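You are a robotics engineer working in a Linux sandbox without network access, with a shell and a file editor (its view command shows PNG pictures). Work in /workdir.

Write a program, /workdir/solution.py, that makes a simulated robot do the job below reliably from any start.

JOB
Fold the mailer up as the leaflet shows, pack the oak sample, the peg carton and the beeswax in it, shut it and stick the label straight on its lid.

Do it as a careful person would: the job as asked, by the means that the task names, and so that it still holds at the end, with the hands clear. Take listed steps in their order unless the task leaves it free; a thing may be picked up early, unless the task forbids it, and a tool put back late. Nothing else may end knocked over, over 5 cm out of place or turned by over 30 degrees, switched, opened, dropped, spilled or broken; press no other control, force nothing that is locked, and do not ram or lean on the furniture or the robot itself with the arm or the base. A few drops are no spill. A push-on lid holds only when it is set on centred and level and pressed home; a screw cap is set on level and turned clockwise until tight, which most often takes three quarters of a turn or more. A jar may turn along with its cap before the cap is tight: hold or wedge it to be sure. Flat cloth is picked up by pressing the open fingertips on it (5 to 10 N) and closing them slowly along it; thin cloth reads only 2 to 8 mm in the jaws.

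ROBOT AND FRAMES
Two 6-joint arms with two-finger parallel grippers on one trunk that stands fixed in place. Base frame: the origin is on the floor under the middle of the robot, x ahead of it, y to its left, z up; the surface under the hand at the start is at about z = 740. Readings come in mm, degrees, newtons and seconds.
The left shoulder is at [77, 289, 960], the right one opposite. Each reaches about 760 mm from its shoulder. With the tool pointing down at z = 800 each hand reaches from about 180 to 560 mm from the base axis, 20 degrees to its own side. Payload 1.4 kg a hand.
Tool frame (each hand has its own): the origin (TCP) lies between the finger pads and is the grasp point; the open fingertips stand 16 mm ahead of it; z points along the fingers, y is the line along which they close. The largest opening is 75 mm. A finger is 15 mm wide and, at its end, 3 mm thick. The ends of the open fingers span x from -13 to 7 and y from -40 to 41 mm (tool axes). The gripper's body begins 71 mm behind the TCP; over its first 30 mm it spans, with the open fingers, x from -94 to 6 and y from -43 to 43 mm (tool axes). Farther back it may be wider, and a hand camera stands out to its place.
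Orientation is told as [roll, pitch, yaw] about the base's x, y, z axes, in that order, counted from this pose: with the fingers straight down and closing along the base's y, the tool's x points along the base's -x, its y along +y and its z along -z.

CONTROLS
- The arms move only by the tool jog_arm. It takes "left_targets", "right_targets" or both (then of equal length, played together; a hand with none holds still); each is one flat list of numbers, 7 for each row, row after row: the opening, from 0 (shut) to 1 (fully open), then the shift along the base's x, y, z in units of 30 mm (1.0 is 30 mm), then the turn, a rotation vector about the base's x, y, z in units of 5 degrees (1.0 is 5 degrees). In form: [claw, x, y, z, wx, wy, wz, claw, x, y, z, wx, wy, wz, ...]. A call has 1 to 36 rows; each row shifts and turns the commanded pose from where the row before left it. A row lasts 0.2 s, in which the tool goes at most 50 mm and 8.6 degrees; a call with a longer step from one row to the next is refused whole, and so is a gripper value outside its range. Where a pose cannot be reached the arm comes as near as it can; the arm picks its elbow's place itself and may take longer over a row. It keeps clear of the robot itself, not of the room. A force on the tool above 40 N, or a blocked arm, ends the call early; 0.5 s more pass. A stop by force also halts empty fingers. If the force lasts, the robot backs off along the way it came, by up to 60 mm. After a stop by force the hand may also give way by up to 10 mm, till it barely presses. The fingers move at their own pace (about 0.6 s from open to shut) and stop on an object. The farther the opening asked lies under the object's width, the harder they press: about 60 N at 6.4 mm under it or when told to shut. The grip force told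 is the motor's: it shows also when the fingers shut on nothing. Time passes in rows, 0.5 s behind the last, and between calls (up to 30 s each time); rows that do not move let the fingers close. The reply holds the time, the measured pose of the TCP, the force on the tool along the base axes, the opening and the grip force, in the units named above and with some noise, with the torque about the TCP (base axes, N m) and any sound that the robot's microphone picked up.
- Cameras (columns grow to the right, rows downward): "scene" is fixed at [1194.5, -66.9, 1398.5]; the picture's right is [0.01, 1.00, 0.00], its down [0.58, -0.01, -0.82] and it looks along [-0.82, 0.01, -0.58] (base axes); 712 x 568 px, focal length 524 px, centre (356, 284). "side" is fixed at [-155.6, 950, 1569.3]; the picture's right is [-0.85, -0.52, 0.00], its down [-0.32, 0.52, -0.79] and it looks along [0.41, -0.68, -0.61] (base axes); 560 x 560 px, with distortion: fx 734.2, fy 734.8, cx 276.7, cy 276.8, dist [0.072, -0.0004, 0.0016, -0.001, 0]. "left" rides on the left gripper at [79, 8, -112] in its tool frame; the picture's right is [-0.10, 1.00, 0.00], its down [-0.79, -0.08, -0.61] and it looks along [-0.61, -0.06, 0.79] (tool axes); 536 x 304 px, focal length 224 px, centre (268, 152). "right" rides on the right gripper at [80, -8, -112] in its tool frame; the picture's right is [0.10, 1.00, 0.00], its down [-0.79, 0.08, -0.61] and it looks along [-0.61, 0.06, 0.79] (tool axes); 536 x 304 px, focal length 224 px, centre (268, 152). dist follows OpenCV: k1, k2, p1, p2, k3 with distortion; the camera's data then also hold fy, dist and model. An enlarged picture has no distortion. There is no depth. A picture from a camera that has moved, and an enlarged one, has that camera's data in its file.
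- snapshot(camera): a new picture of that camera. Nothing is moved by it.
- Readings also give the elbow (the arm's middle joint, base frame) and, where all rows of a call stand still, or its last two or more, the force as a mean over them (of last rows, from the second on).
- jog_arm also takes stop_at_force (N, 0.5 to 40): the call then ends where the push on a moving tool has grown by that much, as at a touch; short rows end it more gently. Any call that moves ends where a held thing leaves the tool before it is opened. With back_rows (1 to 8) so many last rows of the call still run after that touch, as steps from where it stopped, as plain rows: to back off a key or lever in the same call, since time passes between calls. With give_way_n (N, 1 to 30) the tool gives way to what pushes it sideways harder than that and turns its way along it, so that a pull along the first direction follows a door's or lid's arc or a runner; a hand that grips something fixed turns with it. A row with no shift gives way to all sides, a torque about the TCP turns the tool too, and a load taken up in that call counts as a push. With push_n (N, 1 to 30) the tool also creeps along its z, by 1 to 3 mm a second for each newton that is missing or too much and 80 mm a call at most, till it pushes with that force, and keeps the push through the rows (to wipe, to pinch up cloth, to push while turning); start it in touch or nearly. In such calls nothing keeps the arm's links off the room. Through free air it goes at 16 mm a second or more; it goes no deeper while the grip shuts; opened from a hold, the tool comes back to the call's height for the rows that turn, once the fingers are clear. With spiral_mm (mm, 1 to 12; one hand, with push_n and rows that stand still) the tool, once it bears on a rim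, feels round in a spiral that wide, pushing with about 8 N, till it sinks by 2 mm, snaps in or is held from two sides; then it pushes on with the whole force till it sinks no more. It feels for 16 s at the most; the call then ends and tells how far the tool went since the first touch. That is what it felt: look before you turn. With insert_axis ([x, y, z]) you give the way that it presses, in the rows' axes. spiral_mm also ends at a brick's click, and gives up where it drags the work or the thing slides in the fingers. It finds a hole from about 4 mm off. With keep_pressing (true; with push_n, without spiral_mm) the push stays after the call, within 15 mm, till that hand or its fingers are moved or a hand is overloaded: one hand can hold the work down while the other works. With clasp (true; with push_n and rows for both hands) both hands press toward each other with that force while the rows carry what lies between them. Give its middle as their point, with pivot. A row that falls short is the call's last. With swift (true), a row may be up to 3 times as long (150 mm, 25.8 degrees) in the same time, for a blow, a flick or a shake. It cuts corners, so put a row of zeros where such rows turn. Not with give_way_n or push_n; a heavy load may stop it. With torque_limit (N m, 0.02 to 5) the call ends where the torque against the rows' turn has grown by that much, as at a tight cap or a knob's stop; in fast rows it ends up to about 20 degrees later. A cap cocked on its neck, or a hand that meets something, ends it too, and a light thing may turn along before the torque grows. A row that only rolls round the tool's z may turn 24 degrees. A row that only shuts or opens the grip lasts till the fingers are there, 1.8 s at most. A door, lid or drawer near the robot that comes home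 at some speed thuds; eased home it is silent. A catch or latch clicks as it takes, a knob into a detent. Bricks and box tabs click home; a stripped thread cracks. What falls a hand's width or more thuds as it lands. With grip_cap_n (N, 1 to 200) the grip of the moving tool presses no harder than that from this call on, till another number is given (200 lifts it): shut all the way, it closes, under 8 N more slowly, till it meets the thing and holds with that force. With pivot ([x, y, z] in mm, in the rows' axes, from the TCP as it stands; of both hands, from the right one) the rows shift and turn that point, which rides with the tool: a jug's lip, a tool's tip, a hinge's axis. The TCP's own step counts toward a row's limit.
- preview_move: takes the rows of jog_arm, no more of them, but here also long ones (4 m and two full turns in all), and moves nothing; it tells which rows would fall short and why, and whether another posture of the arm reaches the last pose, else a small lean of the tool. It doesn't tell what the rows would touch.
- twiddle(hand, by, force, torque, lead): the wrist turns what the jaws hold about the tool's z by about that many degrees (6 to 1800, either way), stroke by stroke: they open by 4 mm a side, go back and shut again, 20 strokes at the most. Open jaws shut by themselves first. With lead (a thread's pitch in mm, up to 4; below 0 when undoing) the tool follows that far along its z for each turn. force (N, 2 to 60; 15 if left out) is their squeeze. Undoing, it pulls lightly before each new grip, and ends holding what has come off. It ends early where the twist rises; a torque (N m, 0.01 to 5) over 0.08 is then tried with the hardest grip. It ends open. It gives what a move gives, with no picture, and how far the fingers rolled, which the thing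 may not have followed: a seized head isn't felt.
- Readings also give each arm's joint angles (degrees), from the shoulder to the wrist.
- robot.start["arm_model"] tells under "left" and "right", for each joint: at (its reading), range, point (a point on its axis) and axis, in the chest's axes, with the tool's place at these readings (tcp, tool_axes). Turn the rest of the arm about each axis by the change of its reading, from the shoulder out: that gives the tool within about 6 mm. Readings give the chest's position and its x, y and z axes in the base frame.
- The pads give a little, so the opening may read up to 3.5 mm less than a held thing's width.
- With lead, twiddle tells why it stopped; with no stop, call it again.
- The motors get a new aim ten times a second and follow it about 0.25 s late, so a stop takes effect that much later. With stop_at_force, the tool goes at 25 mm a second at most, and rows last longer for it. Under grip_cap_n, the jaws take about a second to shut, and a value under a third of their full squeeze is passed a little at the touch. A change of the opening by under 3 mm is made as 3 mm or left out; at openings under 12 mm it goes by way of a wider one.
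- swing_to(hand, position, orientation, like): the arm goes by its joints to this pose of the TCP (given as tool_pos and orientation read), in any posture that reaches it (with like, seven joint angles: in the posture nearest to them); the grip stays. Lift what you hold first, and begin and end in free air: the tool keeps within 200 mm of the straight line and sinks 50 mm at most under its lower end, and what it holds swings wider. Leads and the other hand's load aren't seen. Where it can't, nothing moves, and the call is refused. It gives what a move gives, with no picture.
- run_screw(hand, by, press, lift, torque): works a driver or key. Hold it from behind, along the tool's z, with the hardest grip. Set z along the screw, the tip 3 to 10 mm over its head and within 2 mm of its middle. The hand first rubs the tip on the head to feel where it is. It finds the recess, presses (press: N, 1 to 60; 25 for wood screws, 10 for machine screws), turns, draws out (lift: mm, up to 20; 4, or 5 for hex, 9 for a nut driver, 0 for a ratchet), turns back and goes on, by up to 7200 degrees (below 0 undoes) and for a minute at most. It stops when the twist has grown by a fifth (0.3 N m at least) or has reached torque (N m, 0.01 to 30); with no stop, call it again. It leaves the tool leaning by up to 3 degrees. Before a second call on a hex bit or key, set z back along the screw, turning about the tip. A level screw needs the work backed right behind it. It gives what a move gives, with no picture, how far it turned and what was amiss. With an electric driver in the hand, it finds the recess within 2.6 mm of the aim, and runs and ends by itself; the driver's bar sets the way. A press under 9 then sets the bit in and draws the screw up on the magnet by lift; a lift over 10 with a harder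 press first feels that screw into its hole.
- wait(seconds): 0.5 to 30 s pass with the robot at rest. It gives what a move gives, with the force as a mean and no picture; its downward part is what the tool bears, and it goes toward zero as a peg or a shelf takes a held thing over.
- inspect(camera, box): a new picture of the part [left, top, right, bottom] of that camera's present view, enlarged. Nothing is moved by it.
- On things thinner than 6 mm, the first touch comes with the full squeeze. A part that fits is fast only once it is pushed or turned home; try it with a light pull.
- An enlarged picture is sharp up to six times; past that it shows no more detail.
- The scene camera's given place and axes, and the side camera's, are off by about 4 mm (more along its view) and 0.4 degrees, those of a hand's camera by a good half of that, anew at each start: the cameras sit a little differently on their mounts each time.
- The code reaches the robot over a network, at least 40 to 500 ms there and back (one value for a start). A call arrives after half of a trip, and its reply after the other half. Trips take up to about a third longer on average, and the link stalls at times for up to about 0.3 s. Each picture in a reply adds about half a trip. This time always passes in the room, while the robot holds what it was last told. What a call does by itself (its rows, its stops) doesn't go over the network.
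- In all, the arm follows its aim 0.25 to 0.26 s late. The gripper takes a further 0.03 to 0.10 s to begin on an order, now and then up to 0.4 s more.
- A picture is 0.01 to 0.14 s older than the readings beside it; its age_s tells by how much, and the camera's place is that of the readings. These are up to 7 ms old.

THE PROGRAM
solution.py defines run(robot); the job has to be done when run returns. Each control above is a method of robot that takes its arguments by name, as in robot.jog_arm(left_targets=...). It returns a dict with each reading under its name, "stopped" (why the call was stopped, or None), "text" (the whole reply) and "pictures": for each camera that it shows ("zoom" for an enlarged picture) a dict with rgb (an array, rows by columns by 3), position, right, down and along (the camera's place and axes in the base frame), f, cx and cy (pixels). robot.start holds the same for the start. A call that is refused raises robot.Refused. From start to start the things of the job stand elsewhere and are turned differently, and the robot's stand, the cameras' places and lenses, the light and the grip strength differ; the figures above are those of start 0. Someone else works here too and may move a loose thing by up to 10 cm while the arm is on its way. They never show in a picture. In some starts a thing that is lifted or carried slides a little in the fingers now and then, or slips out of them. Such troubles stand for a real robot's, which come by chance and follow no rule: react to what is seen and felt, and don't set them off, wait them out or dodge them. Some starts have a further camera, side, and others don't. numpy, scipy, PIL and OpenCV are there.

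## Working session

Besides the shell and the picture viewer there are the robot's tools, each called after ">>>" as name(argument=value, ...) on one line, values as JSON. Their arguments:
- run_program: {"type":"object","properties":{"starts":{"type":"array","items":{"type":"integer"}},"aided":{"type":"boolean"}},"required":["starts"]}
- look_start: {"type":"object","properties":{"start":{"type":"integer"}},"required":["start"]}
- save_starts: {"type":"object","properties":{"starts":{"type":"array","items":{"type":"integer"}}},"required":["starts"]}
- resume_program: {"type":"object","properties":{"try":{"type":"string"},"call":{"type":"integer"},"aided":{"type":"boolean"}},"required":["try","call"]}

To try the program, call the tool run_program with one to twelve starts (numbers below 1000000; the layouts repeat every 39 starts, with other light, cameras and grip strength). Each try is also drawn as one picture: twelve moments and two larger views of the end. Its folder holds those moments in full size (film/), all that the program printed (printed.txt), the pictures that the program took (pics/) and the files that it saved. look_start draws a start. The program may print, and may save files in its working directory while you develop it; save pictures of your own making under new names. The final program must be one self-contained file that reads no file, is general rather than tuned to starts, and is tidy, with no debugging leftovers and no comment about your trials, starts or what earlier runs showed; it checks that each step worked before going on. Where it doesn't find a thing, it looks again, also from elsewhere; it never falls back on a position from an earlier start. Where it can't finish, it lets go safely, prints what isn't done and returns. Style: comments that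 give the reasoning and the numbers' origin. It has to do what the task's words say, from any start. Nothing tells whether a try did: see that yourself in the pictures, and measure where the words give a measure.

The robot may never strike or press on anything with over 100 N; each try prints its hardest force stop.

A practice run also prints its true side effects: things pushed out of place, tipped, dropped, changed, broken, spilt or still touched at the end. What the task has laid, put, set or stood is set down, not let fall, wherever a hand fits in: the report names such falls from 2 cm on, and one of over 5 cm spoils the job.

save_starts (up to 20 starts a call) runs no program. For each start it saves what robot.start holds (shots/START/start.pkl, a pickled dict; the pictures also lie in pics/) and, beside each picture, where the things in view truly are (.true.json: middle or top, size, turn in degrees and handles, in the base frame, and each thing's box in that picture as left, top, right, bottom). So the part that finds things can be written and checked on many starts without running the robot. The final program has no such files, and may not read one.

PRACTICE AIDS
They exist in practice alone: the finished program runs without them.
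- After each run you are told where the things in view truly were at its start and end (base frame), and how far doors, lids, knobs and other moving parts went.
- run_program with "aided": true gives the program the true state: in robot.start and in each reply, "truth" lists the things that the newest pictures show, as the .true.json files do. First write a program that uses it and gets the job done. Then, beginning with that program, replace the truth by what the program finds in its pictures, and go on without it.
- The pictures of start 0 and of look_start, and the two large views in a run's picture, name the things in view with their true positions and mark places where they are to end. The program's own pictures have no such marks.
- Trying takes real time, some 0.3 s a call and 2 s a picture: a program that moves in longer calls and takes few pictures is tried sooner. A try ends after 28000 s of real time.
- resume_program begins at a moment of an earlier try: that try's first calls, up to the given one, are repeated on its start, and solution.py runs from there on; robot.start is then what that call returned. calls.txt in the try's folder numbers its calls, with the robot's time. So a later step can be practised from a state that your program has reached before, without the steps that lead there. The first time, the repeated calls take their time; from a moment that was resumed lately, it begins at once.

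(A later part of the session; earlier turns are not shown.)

>>> run_program(starts=[276,315,183,273,173,174,175,176], aided=true)

```text
start 276: the program ran to its end; ended at 1225 s after 745 calls; force stops 0; side effects: none; picture: runs/081_start276/film.png
truly, at the start (base frame, mm): mailer middle [456.0, -129.0, 741.0], turned -101.0 degrees; oak sample middle [451.0, 205.0, 748.0], turned 13.0 degrees; mailer inside top [460.0, -130.0, 743.0], turned -101.0 degrees; peg carton middle [233.0, 109.0, 748.0], turned -146.0 degrees; beeswax middle [276.0, -62.0, 748.0], turned -104.0 degrees; label middle [242.0, -312.0, 815.0], turned -65.0 degrees; label feeder middle [272.0, -298.0, 777.0], turned -65.0 degrees; mailer right front ear middle [343.0, -225.0, 741.0], turned to -0.0 degrees (shut 90.0, open 0.0); mailer front wall middle [365.0, -111.0, 741.0], turned to 0.0 degrees (shut 90.0, open 0.0); mailer right outer wall middle [431.0, -255.0, 741.0], turned to -0.0 degrees (shut 90.0, open 0.0); mailer right wall top middle [424.0, -292.0, 741.0], turned to 0.0 degrees (shut 90.0, open 0.0); mailer left front ear middle [388.0, 3.0, 741.0], turned to -0.0 degrees (shut 90.0, open 0.0); mailer right inner wall middle [417.0, -328.0, 741.0], turned to 0.0 degrees (shut 90.0, open 0.0); mailer right back ear middle [524.0, -261.0, 741.0], turned to 0.0 degrees (shut 90.0, open 0.0); mailer back wall middle [548.0, -147.0, 741.0], turned to -0.0 degrees (shut 90.0, open 0.0); mailer left outer wall middle [481.0, -4.0, 741.0], turned to -0.0 degrees (shut 90.0, open 0.0)
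truly, at the end (base frame, mm): label middle [390.0, -33.0, 810.0], turned -93.0 degrees; mailer right wall top middle [387.0, -92.0, 810.0], turned to 93.1 degrees (shut 90.0, open 0.0); mailer left wall top middle [393.0, 88.0, 810.0], turned to 93.1 degrees (shut 90.0, open 0.0); mailer right outer wall middle [387.0, -96.0, 776.0], turned to 89.6 degrees (shut 90.0, open 0.0); mailer left outer wall middle [393.0, 91.0, 776.0], turned to 89.6 degrees (shut 90.0, open 0.0); mailer right inner wall middle [387.0, -89.0, 776.0], turned to 86.3 degrees (shut 90.0, open 0.0); mailer left inner wall middle [393.0, 84.0, 776.0], turned to 86.3 degrees (shut 90.0, open 0.0); mailer right lid wing middle [389.0, -83.0, 783.0], turned to 93.5 degrees (shut 90.0, open 0.0); label feeder middle [271.0, -298.0, 777.0], turned -65.0 degrees; mailer lid middle [391.0, -2.0, 808.0], turned to 91.1 degrees (shut 90.0, open 0.0); mailer front wall middle [331.0, 0.0, 776.0], turned to 89.3 degrees (shut 90.0, open 0.0); mailer back wall middle [449.0, -4.0, 776.0], turned to 91.1 degrees (shut 90.0, open 0.0); mailer leaflet middle [689.0, 270.0, 873.0], turned -102.0 degrees
truly, parts that move: mailer right front ear turns from 90 (shut) to 0 (open) degrees: -0 at the start, -0 to 172 on the way, 89.6 at the end; mailer front wall turns from 90 (shut) to 0 (open) degrees: 0 at the start, -2.3 to 92.3 on the way, 89.3 at the end; mailer right outer wall turns from 90 (shut) to 0 (open) degrees: -0 at the start, -5.6 to 90.4 on the way, 89.6 at the end; mailer right wall top turns from 90 (shut) to 0 (open) degrees: 0 at the start, -1.2 to 98.2 on the way, 93.1 at the end; mailer left front ear turns from 90 (shut) to 0 (open) degrees: -0 at the start, -0 to 172 on the way, 89.5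 at the end; mailer right inner wall turns from 90 (shut) to 0 (open) degrees: 0 at the start, -1 to 102.8 on the way, 86.3 at the end; mailer right back ear turns from 90 (shut) to 0 (open) degrees: 0 at the start, 0 to 172 on the way, 89.5 at the end; mailer back wall turns from 90 (shut) to 0 (open) degrees: -0 at the start, -0.2 to 92.3 on the way, 91.1 at the end

start 315: the program ran to its end; ended at 649 s after 342 calls; force stops 5, the hardest at 49 N; side effects: none; picture: runs/081_start315/film.png
truly, at the start (base frame, mm): mailer middle [456.0, -129.0, 741.0], turned -101.0 degrees; oak sample middle [451.0, 205.0, 748.0], turned 13.0 degrees; mailer inside top [460.0, -130.0, 743.0], turned -101.0 degrees; peg carton middle [233.0, 109.0, 748.0], turned -146.0 degrees; beeswax middle [276.0, -62.0, 748.0], turned -104.0 degrees; label middle [242.0, -312.0, 815.0], turned -65.0 degrees; mailer left front ear middle [388.0, 3.0, 741.0], turned to -0.0 degrees (shut 90.0, open 0.0); label feeder middle [272.0, -298.0, 777.0], turned -65.0 degrees; mailer right front ear middle [343.0, -225.0, 741.0], turned to -0.0 degrees (shut 90.0, open 0.0); mailer front wall middle [365.0, -111.0, 741.0], turned to 0.0 degrees (shut 90.0, open 0.0); mailer right outer wall middle [431.0, -255.0, 741.0], turned to -0.0 degrees (shut 90.0, open 0.0); mailer left outer wall middle [481.0, -4.0, 741.0], turned to -0.0 degrees (shut 90.0, open 0.0); mailer left wall top middle [488.0, 34.0, 741.0], turned to 0.0 degrees (shut 90.0, open 0.0); mailer right wall top middle [424.0, -292.0, 741.0], turned to 0.0 degrees (shut 90.0, open 0.0); mailer left inner wall middle [496.0, 70.0, 741.0], turned to 0.0 degrees (shut 90.0, open 0.0); mailer right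 inner wall middle [417.0, -328.0, 741.0], turned to 0.0 degrees (shut 90.0, open 0.0)
truly, at the end (base frame, mm): mailer middle [366.0, -105.0, 742.0], turned -80.0 degrees; oak sample middle [455.0, 250.0, 748.0], turned -45.0 degrees; mailer inside top [370.0, -105.0, 743.0], turned -80.0 degrees; peg carton middle [307.0, 347.0, 748.0], turned -45.0 degrees; beeswax middle [293.0, 254.0, 748.0], turned 11.0 degrees; label middle [242.0, -312.0, 815.0], turned -65.0 degrees; mailer left inner wall middle [333.0, 88.0, 781.0], turned to 1.1 degrees (shut 90.0, open 0.0); mailer right inner wall middle [400.0, -300.0, 776.0], turned to 0.3 degrees (shut 90.0, open 0.0); mailer left wall top middle [339.0, 54.0, 767.0], turned to 1.1 degrees (shut 90.0, open 0.0); mailer right wall top middle [394.0, -265.0, 764.0], turned to 0.0 degrees (shut 90.0, open 0.0); mailer left outer wall middle [345.0, 19.0, 754.0], turned to 20.2 degrees (shut 90.0, open 0.0); mailer right outer wall middle [388.0, -230.0, 752.0], turned to 18.0 degrees (shut 90.0, open 0.0); label feeder middle [272.0, -298.0, 777.0], turned -65.0 degrees; mailer left front ear middle [260.0, -34.0, 768.0], turned to 92.1 degrees (shut 90.0, open 0.0); mailer right front ear middle [291.0, -209.0, 768.0], turned to 92.3 degrees (shut 90.0, open 0.0); mailer left back ear middle [442.0, -2.0, 768.0], turned to 91.9 degrees (shut 90.0, open 0.0)
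truly, parts that move: mailer left front ear turns from 90 (shut) to 0 (open) degrees: -0 at the start, -0 to 172 on the way, 92.1 at the end; mailer right front ear turns from 90 (shut) to 0 (open) degrees: -0 at the start, -0 to 172 on the way, 92.3 at the end; mailer front wall turns from 90 (shut) to 0 (open) degrees: 0 at the start, -3.5 to 0.4 on the way, -0.3 at the end; mailer right outer wall turns from 90 (shut) to 0 (open) degrees: -0 at the start, -7.5 to 46.7 on the way, 18 at the end; mailer left outer wall turns from 90 (shut) to 0 (open) degrees: -0 at the start, -5.7 to 49 on the way, 20.2 at the end; mailer left wall top turns from 90 (shut) to 0 (open) degrees: 0 at the start, -1.5 to 8.6 on the way, 1.1 at the end; mailer right wall top turns from 90 (shut) to 0 (open) degrees: 0 at the start, -1.5 to 9 on the way, 0 at the end; mailer left inner wall turns from 90 (shut) to 0 (open) degrees: 0 at the start, -1.1 to 7.8 on the way, 1.1 at the end
Trying to crease the right flap: the card is not in the jaws
Trying to crease the front wall: stopped in row 17 (right hand): the force on the tool passed its limit at 43 N (the readings are from after the stop); the commanded pose is now the measured one
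Trying to crease the front wall: stopped in row 2 (right hand): the force on the tool passed its limit at 49 N (the readings are from after the stop); the commanded pose is now the measured one
Trying to crease the front wall: stopped in row 16 (right hand): the force on the tool passed its limit at 40 N (the readings are from after the stop); the commanded pose is now the measured one
Trying to crease the front wall: stopped in row 16 (right hand): the force on the tool passed its limit at 40 N (the readings are from after the stop); the commanded pose is now the measured one

start 183: the program ran to its end; ended at 1477 s after 724 calls; force stops 0; side effects: none; picture: runs/081_start183/film.png
truly, at the start (base frame, mm): mailer middle [291.0, 48.0, 741.0], turned -113.0 degrees; oak sample middle [350.0, 464.0, 748.0], turned -171.0 degrees; mailer inside top [295.0, 47.0, 743.0], turned -113.0 degrees; peg carton middle [472.0, 260.0, 748.0], turned 117.0 degrees; beeswax middle [307.0, 375.0, 748.0], turned 157.0 degrees; label middle [378.0, -246.0, 815.0], turned -99.0 degrees; mailer right outer wall middle [240.0, -69.0, 741.0], turned to -0.0 degrees (shut 90.0, open 0.0); mailer right back ear middle [330.0, -95.0, 741.0], turned to 0.0 degrees (shut 90.0, open 0.0); mailer right wall top middle [225.0, -104.0, 741.0], turned to 0.0 degrees (shut 90.0, open 0.0); mailer back wall middle [377.0, 11.0, 741.0], turned to -0.0 degrees (shut 90.0, open 0.0); mailer right front ear middle [160.0, -22.0, 741.0], turned to -0.0 degrees (shut 90.0, open 0.0); mailer right inner wall middle [211.0, -138.0, 741.0], turned to 0.0 degrees (shut 90.0, open 0.0); mailer left inner wall middle [371.0, 235.0, 741.0], turned to 0.0 degrees (shut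 90.0, open 0.0); mailer left front ear middle [252.0, 192.0, 741.0], turned to -0.0 degrees (shut 90.0, open 0.0); mailer front wall middle [205.0, 85.0, 741.0], turned to 0.0 degrees (shut 90.0, open 0.0); mailer left wall top middle [357.0, 201.0, 741.0], turned to 0.0 degrees (shut 90.0, open 0.0)
truly, at the end (base frame, mm): label middle [382.0, -21.0, 810.0], turned -93.0 degrees; label feeder middle [411.0, -251.0, 777.0], turned -99.0 degrees; mailer left wall top middle [384.0, 92.0, 810.0], turned to 93.0 degrees (shut 90.0, open 0.0); mailer right wall top middle [374.0, -88.0, 810.0], turned to 93.1 degrees (shut 90.0, open 0.0); mailer left outer wall middle [385.0, 95.0, 776.0], turned to 89.6 degrees (shut 90.0, open 0.0); mailer right outer wall middle [374.0, -91.0, 776.0], turned to 89.6 degrees (shut 90.0, open 0.0); mailer left inner wall middle [384.0, 88.0, 776.0], turned to 86.4 degrees (shut 90.0, open 0.0); mailer right inner wall middle [374.0, -84.0, 776.0], turned to 86.3 degrees (shut 90.0, open 0.0); mailer left lid wing middle [385.0, 82.0, 783.0], turned to 94.5 degrees (shut 90.0, open 0.0); mailer right lid wing middle [376.0, -78.0, 783.0], turned to 94.2 degrees (shut 90.0, open 0.0); mailer lid middle [379.0, 2.0, 808.0], turned to 91.1 degrees (shut 90.0, open 0.0); mailer tuck flap middle [323.0, 5.0, 775.0], turned to 88.5 degrees (shut 90.0, open 0.0); mailer front wall middle [320.0, 5.0, 776.0], turned to 89.3 degrees (shut 90.0, open 0.0); mailer leaflet middle [682.0, 304.0, 873.0], turned -98.0 degrees
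truly, parts that move: mailer right outer wall turns from 90 (shut) to 0 (open) degrees: -0 at the start, -5.4 to 90.4 on the way, 89.6 at the end; mailer right back ear turns from 90 (shut) to 0 (open) degrees: 0 at the start, 0 to 172 on the way, 89.5 at the end; mailer right wall top turns from 90 (shut) to 0 (open) degrees: 0 at the start, -1.6 to 98.2 on the way, 93.1 at the end; mailer back wall turns from 90 (shut) to 0 (open) degrees: -0 at the start, -0.4 to 92.3 on the way, 91.1 at the end; mailer right front ear turns from 90 (shut) to 0 (open) degrees: -0 at the start, -0 to 172 on the way, 89.5 at the end; mailer right inner wall turns from 90 (shut) to 0 (open) degrees: 0 at the start, -1.2 to 103.4 on the way, 86.3 at the end; mailer left inner wall turns from 90 (shut) to 0 (open) degrees: 0 at the start, -0.1 to 102.2 on the way, 86.4 at the end; mailer left front ear turns from 90 (shut) to 0 (open) degrees: -0 at the start, -0 to 172 on the way, 89.5 at the end

start 273: the program ran to its end; ended at 813 s after 546 calls; force stops 1, the hardest at 40 N; side effects: none; picture: runs/081_start273/film.png
truly, at the start (base frame, mm): mailer middle [351.0, -181.0, 741.0], turned -100.0 degrees; oak sample middle [370.0, 132.0, 748.0], turned -42.0 degrees; mailer inside top [355.0, -181.0, 743.0], turned -100.0 degrees; peg carton middle [431.0, 276.0, 748.0], turned -57.0 degrees; beeswax middle [258.0, 293.0, 748.0], turned -12.0 degrees; label middle [443.0, -487.0, 815.0], turned -50.0 degrees; mailer right outer wall middle [329.0, -307.0, 741.0], turned to -0.0 degrees (shut 90.0, open 0.0); mailer right back ear middle [421.0, -311.0, 741.0], turned to 0.0 degrees (shut 90.0, open 0.0); mailer left inner wall middle [386.0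, 20.0, 741.0], turned to 0.0 degrees (shut 90.0, open 0.0); mailer back wall middle [443.0, -197.0, 741.0], turned to -0.0 degrees (shut 90.0, open 0.0); mailer right wall top middle [322.0, -344.0, 741.0], turned to 0.0 degrees (shut 90.0, open 0.0); mailer left wall top middle [379.0, -17.0, 741.0], turned to 0.0 degrees (shut 90.0, open 0.0); mailer right inner wall middle [315.0, -381.0, 741.0], turned to 0.0 degrees (shut 90.0, open 0.0); mailer right front ear middle [240.0, -279.0, 741.0], turned to -0.0 degrees (shut 90.0, open 0.0); mailer left front ear middle [280.0, -50.0, 741.0], turned to -0.0 degrees (shut 90.0, open 0.0); mailer left outer wall middle [373.0, -54.0, 741.0], turned to -0.0 degrees (shut 90.0, open 0.0)
truly, at the end (base frame, mm): mailer middle [310.0, -123.0, 741.0], turned -91.0 degrees; oak sample middle [327.0, 234.0, 748.0], turned 1.0 degrees; mailer inside top [314.0, -123.0, 743.0], turned -91.0 degrees; peg carton middle [431.0, 276.0, 748.0], turned -57.0 degrees; beeswax middle [258.0, 293.0, 748.0], turned -12.0 degrees; label middle [443.0, -487.0, 815.0], turned -50.0 degrees; mailer right inner wall middle [307.0, -321.0, 774.0], turned to 0.8 degrees (shut 90.0, open 0.0); mailer right wall top middle [307.0, -286.0, 762.0], turned to 0.7 degrees (shut 90.0, open 0.0); mailer left inner wall middle [312.0, 76.0, 772.0], turned to 0.8 degrees (shut 90.0, open 0.0); mailer right outer wall middle [308.0, -250.0, 751.0], turned to 16.7 degrees (shut 90.0, open 0.0); mailer right front ear middle [242.0, -221.0, 782.0], turned to 71.1 degrees (shut 90.0, open 0.0); mailer left wall top middle [312.0, 40.0, 761.0], turned to 0.7 degrees (shut 90.0, open 0.0); mailer right back ear middle [375.0, -214.0, 783.0], turned to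 90.2 degrees (shut 90.0, open 0.0); mailer left outer wall middle [311.0, 4.0, 751.0], turned to 15.7 degrees (shut 90.0, open 0.0); mailer left back ear middle [378.0, -34.0, 783.0], turned to 89.3 degrees (shut 90.0, open 0.0); mailer left front ear middle [239.0, -12.0, 777.0], turned to 40.5 degrees (shut 90.0, open 0.0)
truly, parts that move: mailer right outer wall turns from 90 (shut) to 0 (open) degrees: -0 at the start, -4.6 to 48.1 on the way, 16.7 at the end; mailer right back ear turns from 90 (shut) to 0 (open) degrees: 0 at the start, 0 to 172 on the way, 90.2 at the end; mailer left inner wall turns from 90 (shut) to 0 (open) degrees: 0 at the start, -0.8 to 7.8 on the way, 0.8 at the end; mailer back wall turns from 90 (shut) to 0 (open) degrees: -0 at the start, -0.2 to 92.3 on the way, 85.8 at the end; mailer right wall top turns from 90 (shut) to 0 (open) degrees: 0 at the start, -1.3 to 8.8 on the way, 0.7 at the end; mailer left wall top turns from 90 (shut) to 0 (open) degrees: 0 at the start, -1.1 to 8.7 on the way, 0.7 at the end; mailer right inner wall turns from 90 (shut) to 0 (open) degrees: 0 at the start, -0.9 to 8 on the way, 0.8 at the end; mailer right front ear turns from 90 (shut) to 0 (open) degrees: -0 at the start, -0 to 172 on the way, 71.1 at the end
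Trying to make room: stopped in row 9 (left hand): the held thing left the tool; the commanded pose is now the measured one
Trying to raise the walls and roll the right side: the back wall has slipped
Trying to raise the walls and roll the right side: the back wall has slipped
Trying to raise the walls and roll the right side: the back wall has slipped
Trying to raise the walls and roll the right side: a pose is out of reach

start 173: the program ran to its end; ended at 1390 s after 703 calls; force stops 1, the hardest at 53 N; side effects: none; picture: runs/081_start173/film.png
truly, at the start (base frame, mm): mailer middle [422.0, 64.0, 741.0], turned -92.0 degrees; oak sample middle [657.0, 313.0, 748.0], turned -9.0 degrees; mailer inside top [426.0, 64.0, 743.0], turned -92.0 degrees; peg carton middle [612.0, 409.0, 748.0], turned 5.0 degrees; beeswax middle [412.0, 384.0, 748.0], turned -107.0 degrees; label middle [576.0, -281.0, 815.0], turned -121.0 degrees; mailer right front ear middle [326.0, -49.0, 741.0], turned to -0.0 degrees (shut 90.0, open 0.0); mailer front wall middle [329.0, 67.0, 741.0], turned to -0.0 degrees (shut 90.0, open 0.0); mailer right outer wall middle [418.0, -64.0, 741.0], turned to -0.0 degrees (shut 90.0, open 0.0); mailer right wall top middle [417.0, -102.0, 741.0], turned to 0.0 degrees (shut 90.0, open 0.0); mailer right inner wall middle [415.0, -139.0, 741.0], turned to 0.0 degrees (shut 90.0, open 0.0); mailer left front ear middle [334.0, 183.0, 741.0], turned to -0.0 degrees (shut 90.0, open 0.0); mailer right back ear middle [510.0, -55.0, 741.0], turned to 0.0 degrees (shut 90.0, open 0.0); mailer back wall middle [516.0, 61.0, 741.0], turned to -0.0 degrees (shut 90.0, open 0.0); mailer left outer wall middle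 [426.0, 192.0, 741.0], turned to -0.0 degrees (shut 90.0, open 0.0); mailer left wall top middle [428.0, 230.0, 741.0], turned to 0.0 degrees (shut 90.0, open 0.0)
truly, at the end (base frame, mm): label middle [415.0, -10.0, 810.0], turned -96.0 degrees; mailer right wall top middle [412.0, -78.0, 810.0], turned to 93.0 degrees (shut 90.0, open 0.0); mailer left wall top middle [428.0, 101.0, 810.0], turned to 93.1 degrees (shut 90.0, open 0.0); mailer right outer wall middle [412.0, -82.0, 776.0], turned to 89.6 degrees (shut 90.0, open 0.0); mailer left outer wall middle [428.0, 105.0, 776.0], turned to 89.6 degrees (shut 90.0, open 0.0); mailer right inner wall middle [412.0, -74.0, 776.0], turned to 86.4 degrees (shut 90.0, open 0.0); mailer left inner wall middle [427.0, 98.0, 776.0], turned to 86.3 degrees (shut 90.0, open 0.0); mailer right lid wing middle [414.0, -68.0, 783.0], turned to 95.9 degrees (shut 90.0, open 0.0); mailer left lid wing middle [428.0, 91.0, 783.0], turned to 95.2 degrees (shut 90.0, open 0.0); mailer lid middle [420.0, 12.0, 808.0], turned to 91.2 degrees (shut 90.0, open 0.0); mailer front wall middle [361.0, 17.0, 776.0], turned to 89.3 degrees (shut 90.0, open 0.0); mailer back wall middle [478.0, 7.0, 776.0], turned to 91.1 degrees (shut 90.0, open 0.0); label feeder middle [605.0, -298.0, 777.0], turned -121.0 degrees; mailer leaflet middle [861.0, 337.0, 873.0], turned -91.0 degrees
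truly, parts that move: mailer right front ear turns from 90 (shut) to 0 (open) degrees: -0 at the start, -0 to 172 on the way, 90.5 at the end; mailer front wall turns from 90 (shut) to 0 (open) degrees: -0 at the start, -1.6 to 92.3 on the way, 89.3 at the end; mailer right outer wall turns from 90 (shut) to 0 (open) degrees: -0 at the start, -4.3 to 90.4 on the way, 89.6 at the end; mailer right wall top turns from 90 (shut) to 0 (open) degrees: 0 at the start, -1.1 to 98 on the way, 93 at the end; mailer right inner wall turns from 90 (shut) to 0 (open) degrees: 0 at the start, -0.8 to 102.6 on the way, 86.4 at the end; mailer left front ear turns from 90 (shut) to 0 (open) degrees: -0 at the start, -0 to 172 on the way, 89.5 at the end; mailer right back ear turns from 90 (shut) to 0 (open) degrees: 0 at the start, 0 to 172 on the way, 90 at the end; mailer back wall turns from 90 (shut) to 0 (open) degrees: -0 at the start, -0.6 to 92.3 on the way, 91.1 at the end
Trying to pack the oak sample: stopped in row 6 (left hand): the held thing left the tool; the commanded pose is now the measured one
Trying to pack the peg carton: stopped in row 6 (left hand): the held thing left the tool; the commanded pose is now the measured one

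start 174: the program ran to its end; ended at 1192 s after 672 calls; force stops 0; side effects: none; picture: runs/081_start174/film.png
truly, at the start (base frame, mm): mailer middle [303.0, -104.0, 741.0], turned -81.0 degrees; oak sample middle [477.0, 263.0, 748.0], turned 165.0 degrees; mailer inside top [307.0, -103.0, 743.0], turned -81.0 degrees; peg carton middle [382.0, 158.0, 748.0], turned -77.0 degrees; beeswax middle [487.0, 172.0, 748.0], turned 69.0 degrees; label middle [515.0, -392.0, 815.0], turned -53.0 degrees; mailer front wall middle [211.0, -119.0, 741.0], turned to -0.0 degrees (shut 90.0, open 0.0); mailer left front ear middle [194.0, -4.0, 741.0], turned to -0.0 degrees (shut 90.0, open 0.0); mailer right front ear middle [231.0, -233.0, 741.0], turned to -0.0 degrees (shut 90.0, open 0.0); mailer left outer wall middle [283.0, 22.0, 741.0], turned to -0.0 degrees (shut 90.0, open 0.0); mailer back wall middle [396.0, -89.0, 741.0], turned to -0.0 degrees (shut 90.0, open 0.0); mailer right outer wall middle [323.0, -230.0, 741.0], turned to -0.0 degrees (shut 90.0, open 0.0); mailer left wall top middle [277.0, 60.0, 741.0], turned to 0.0 degrees (shut 90.0, open 0.0); mailer right wall top middle [329.0, -268.0, 741.0], turned to 0.0 degrees (shut 90.0, open 0.0); mailer left back ear middle [376.0, 25.0, 741.0], turned to 0.0 degrees (shut 90.0, open 0.0); mailer right back ear middle [413.0, -204.0, 741.0], turned to 0.0 degrees (shut 90.0, open 0.0)
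truly, at the end (base frame, mm): label middle [392.0, -17.0, 810.0], turned 89.0 degrees; mailer right wall top middle [393.0, -87.0, 810.0], turned to 93.1 degrees (shut 90.0, open 0.0); mailer left wall top middle [397.0, 93.0, 810.0], turned to 93.1 degrees (shut 90.0, open 0.0); mailer right outer wall middle [393.0, -90.0, 776.0], turned to 89.6 degrees (shut 90.0, open 0.0); mailer left outer wall middle [397.0, 97.0, 776.0], turned to 89.6 degrees (shut 90.0, open 0.0); mailer right inner wall middle [394.0, -83.0, 776.0], turned to 86.3 degrees (shut 90.0, open 0.0); mailer left inner wall middle [397.0, 89.0, 776.0], turned to 86.3 degrees (shut 90.0, open 0.0); mailer right lid wing middle [395.0, -77.0, 783.0], turned to 93.4 degrees (shut 90.0, open 0.0); mailer left lid wing middle [398.0, 83.0, 783.0], turned to 93.6 degrees (shut 90.0, open 0.0); mailer lid middle [396.0, 3.0, 808.0], turned to 91.5 degrees (shut 90.0, open 0.0); mailer front wall middle [336.0, 4.0, 776.0], turned to 89.4 degrees (shut 90.0, open 0.0); mailer back wall middle [454.0, 2.0, 776.0], turned to 90.8 degrees (shut 90.0, open 0.0); label feeder middle [542.0, -372.0, 777.0], turned -53.0 degrees; mailer leaflet middle [746.0, 243.0, 873.0], turned -92.0 degrees
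truly, parts that move: mailer front wall turns from 90 (shut) to 0 (open) degrees: -0 at the start, -1 to 92.3 on the way, 89.4 at the end; mailer left front ear turns from 90 (shut) to 0 (open) degrees: -0 at the start, -0 to 172 on the way, 89.5 at the end; mailer right front ear turns from 90 (shut) to 0 (open) degrees: -0 at the start, -0 to 172 on the way, 89.5 at the end; mailer left outer wall turns from 90 (shut) to 0 (open) degrees: -0 at the start, -2.2 to 90.4 on the way, 89.6 at the end; mailer back wall turns from 90 (shut) to 0 (open) degrees: -0 at the start, -0.3 to 92.3 on the way, 90.8 at the end; mailer right outer wall turns from 90 (shut) to 0 (open) degrees: -0 at the start, -3.9 to 90.4 on the way, 89.6 at the end; mailer left wall top turns from 90 (shut) to 0 (open) degrees: 0 at the start, -0.2 to 98.2 on the way, 93.1 at the end; mailer right wall top turns from 90 (shut) to 0 (open) degrees: 0 at the start, -1 to 98.2 on the way, 93.1 at the end

start 175: the program ran to its end; ended at 1042 s after 681 calls; force stops 0; side effects: none; picture: runs/081_start175/film.png
truly, at the start (base frame, mm): mailer middle [357.0, 22.0, 741.0], turned -91.0 degrees; oak sample middle [588.0, 232.0, 748.0], turned -49.0 degrees; mailer inside top [361.0, 22.0, 743.0], turned -91.0 degrees; peg carton middle [557.0, 414.0, 748.0], turned -111.0 degrees; beeswax middle [407.0, 340.0, 748.0], turned -162.0 degrees; label middle [553.0, -295.0, 815.0], turned -82.0 degrees; mailer right front ear middle [263.0, -93.0, 741.0], turned to -0.0 degrees (shut 90.0, open 0.0); mailer front wall middle [263.0, 23.0, 741.0], turned to -0.0 degrees (shut 90.0, open 0.0); mailer right outer wall middle [355.0, -106.0, 741.0], turned to -0.0 degrees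 (shut 90.0, open 0.0); mailer right wall top middle [355.0, -144.0, 741.0], turned to 0.0 degrees (shut 90.0, open 0.0); mailer right inner wall middle [354.0, -181.0, 741.0], turned to 0.0 degrees (shut 90.0, open 0.0); mailer right back ear middle [447.0, -95.0, 741.0], turned to 0.0 degrees (shut 90.0, open 0.0); mailer left inner wall middle [359.0, 225.0, 741.0], turned to 0.0 degrees (shut 90.0, open 0.0); mailer left wall top middle [358.0, 188.0, 741.0], turned to 0.0 degrees (shut 90.0, open 0.0); mailer back wall middle [450.0, 21.0, 741.0], turned to -0.0 degrees (shut 90.0, open 0.0); mailer left front ear middle [266.0, 139.0, 741.0], turned to -0.0 degrees (shut 90.0, open 0.0)
truly, at the end (base frame, mm): mailer middle [379.0, -33.0, 741.0], turned -87.0 degrees; label middle [374.0, -53.0, 810.0], turned -87.0 degrees; mailer right wall top middle [383.0, -123.0, 810.0], turned to 93.0 degrees (shut 90.0, open 0.0); mailer left wall top middle [374.0, 57.0, 810.0], turned to 93.0 degrees (shut 90.0, open 0.0); mailer right outer wall middle [383.0, -126.0, 776.0], turned to 89.6 degrees (shut 90.0, open 0.0); mailer left outer wall middle [374.0, 61.0, 776.0], turned to 89.6 degrees (shut 90.0, open 0.0); mailer right inner wall middle [382.0, -119.0, 776.0], turned to 86.4 degrees (shut 90.0, open 0.0); mailer right lid wing middle [383.0, -113.0, 783.0], turned to 92.5 degrees (shut 90.0, open 0.0); mailer left inner wall middle [375.0, 54.0, 776.0], turned to 86.4 degrees (shut 90.0, open 0.0); mailer left lid wing middle [376.0, 47.0, 783.0], turned to 94.2 degrees (shut 90.0, open 0.0); mailer lid middle [379.0, -33.0, 808.0], turned to 91.2 degrees (shut 90.0, open 0.0); mailer front wall middle [319.0, -35.0, 776.0], turned to 89.3 degrees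 (shut 90.0, open 0.0); label feeder middle [586.0, -291.0, 777.0], turned -82.0 degrees; mailer leaflet middle [786.0, 281.0, 873.0], turned -93.0 degrees
truly, parts that move: mailer right front ear turns from 90 (shut) to 0 (open) degrees: -0 at the start, -0 to 172 on the way, 89.6 at the end; mailer front wall turns from 90 (shut) to 0 (open) degrees: -0 at the start, -1.6 to 92.3 on the way, 89.3 at the end; mailer right outer wall turns from 90 (shut) to 0 (open) degrees: -0 at the start, -4.5 to 90.4 on the way, 89.6 at the end; mailer right wall top turns from 90 (shut) to 0 (open) degrees: 0 at the start, -1.4 to 98.1 on the way, 93 at the end; mailer right inner wall turns from 90 (shut) to 0 (open) degrees: 0 at the start, -1 to 103 on the way, 86.4 at the end; mailer right back ear turns from 90 (shut) to 0 (open) degrees: 0 at the start, 0 to 172 on the way, 89.5 at the end; mailer left inner wall turns from 90 (shut) to 0 (open) degrees: 0 at the start, -0.1 to 103.4 on the way, 86.4 at the end; mailer left wall top turns from 90 (shut) to 0 (open) degrees: 0 at the start, -0.3 to 98.2 on the way, 93 at the end

start 176: the program ran to its end; ended at 1082 s after 662 calls; force stops 0; side effects: none; picture: runs/081_start176/film.png
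truly, at the start (base frame, mm): mailer middle [511.0, -18.0, 741.0], turned 8.0 degrees; oak sample middle [526.0, 396.0, 748.0], turned -82.0 degrees; mailer inside top [511.0, -14.0, 743.0], turned 8.0 degrees; peg carton middle [339.0, 399.0, 748.0], turned -168.0 degrees; beeswax middle [338.0, 262.0, 748.0], turned -155.0 degrees; label middle [487.0, -371.0, 815.0], turned -86.0 degrees; mailer left lid wing middle [379.0, 151.0, 741.0], turned to 0.0 degrees (shut 90.0, open 0.0); mailer tuck flap middle [474.0, 253.0, 741.0], turned to -0.0 degrees (shut 90.0, open 0.0); mailer lid middle [486.0, 166.0, 741.0], turned to -0.0 degrees (shut 90.0, open 0.0); mailer left back ear middle [383.0, 58.0, 741.0], turned to 0.0 degrees (shut 90.0, open 0.0); mailer back wall middle [498.0, 75.0, 741.0], turned to -0.0 degrees (shut 90.0, open 0.0); label feeder middle [520.0, -368.0, 777.0], turned -86.0 degrees; mailer left outer wall middle [385.0, -35.0, 741.0], turned to -0.0 degrees (shut 90.0, open 0.0); mailer left wall top middle [347.0, -41.0, 741.0], turned to 0.0 degrees (shut 90.0, open 0.0); mailer left inner wall middle [310.0, -46.0, 741.0], turned to 0.0 degrees (shut 90.0, open 0.0); mailer right lid wing middle [592.0, 181.0, 741.0], turned to 0.0 degrees (shut 90.0, open 0.0)
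truly, at the end (base frame, mm): mailer middle [334.0, -170.0, 741.0], turned -10.0 degrees; oak sample middle [320.0, -165.0, 751.0], turned 171.0 degrees; mailer inside top [335.0, -166.0, 743.0], turned -10.0 degrees; peg carton middle [327.0, -166.0, 767.0], turned 169.0 degrees; beeswax middle [319.0, -165.0, 783.0], turned -24.0 degrees; label middle [487.0, -371.0, 815.0], turned -86.0 degrees; mailer right wall top middle [423.0, -185.0, 810.0], turned to 92.7 degrees (shut 90.0, open 0.0); mailer right front ear middle [418.0, -218.0, 775.0], turned to 89.5 degrees (shut 90.0, open 0.0); mailer right inner wall middle [419.0, -185.0, 776.0], turned to 86.7 degrees (shut 90.0, open 0.0); mailer right outer wall middle [426.0, -186.0, 776.0], turned to 89.6 degrees (shut 90.0, open 0.0); mailer right lid wing middle [420.0, -139.0, 872.0], turned to 94.9 degrees (shut 90.0, open 0.0); mailer front wall middle [324.0, -229.0, 776.0], turned to 89.5 degrees (shut 90.0, open 0.0); mailer lid middle [346.0, -101.0, 867.0], turned to -9.6 degrees (shut 90.0, open 0.0); mailer back wall middle [344.0, -112.0, 776.0], turned to 89.2 degrees (shut 90.0, open 0.0); mailer tuck flap middle [344.0, -111.0, 946.0], turned to 52.3 degrees (shut 90.0, open 0.0); mailer left wall top middle [245.0, -155.0, 810.0], turned to 93.1 degrees (shut 90.0, open 0.0)
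truly, parts that move: mailer left lid wing turns from 90 (shut) to 0 (open) degrees: 0 at the start, -3.5 to 172 on the way, 93.3 at the end; mailer tuck flap turns from 90 (shut) to 0 (open) degrees: -0 at the start, -0 to 120.4 on the way, 52.3 at the end; mailer lid turns from 90 (shut) to 0 (open) degrees: -0 at the start, -62.9 to 17.3 on the way, -9.6 at the end; mailer left back ear turns from 90 (shut) to 0 (open) degrees: 0 at the start, 0 to 172 on the way, 89.5 at the end; mailer back wall turns from 90 (shut) to 0 (open) degrees: -0 at the start, -0.6 to 92.3 on the way, 89.2 at the end; mailer left outer wall turns from 90 (shut) to 0 (open) degrees: -0 at the start, -4 to 90.4 on the way, 89.6 at the end; mailer left wall top turns from 90 (shut) to 0 (open) degrees: 0 at the start, -1 to 98 on the way, 93.1 at the end; mailer left inner wall turns from 90 (shut) to 0 (open) degrees: 0 at the start, -0.6 to 102.4 on the way, 86.3 at the end
Trying to shut the lid: the mailer does not look as it should
Trying to shut the lid: the mailer does not look as it should
Trying to shut the lid: the mailer does not look as it should
Trying to shut the lid: the mailer does not look as it should
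```

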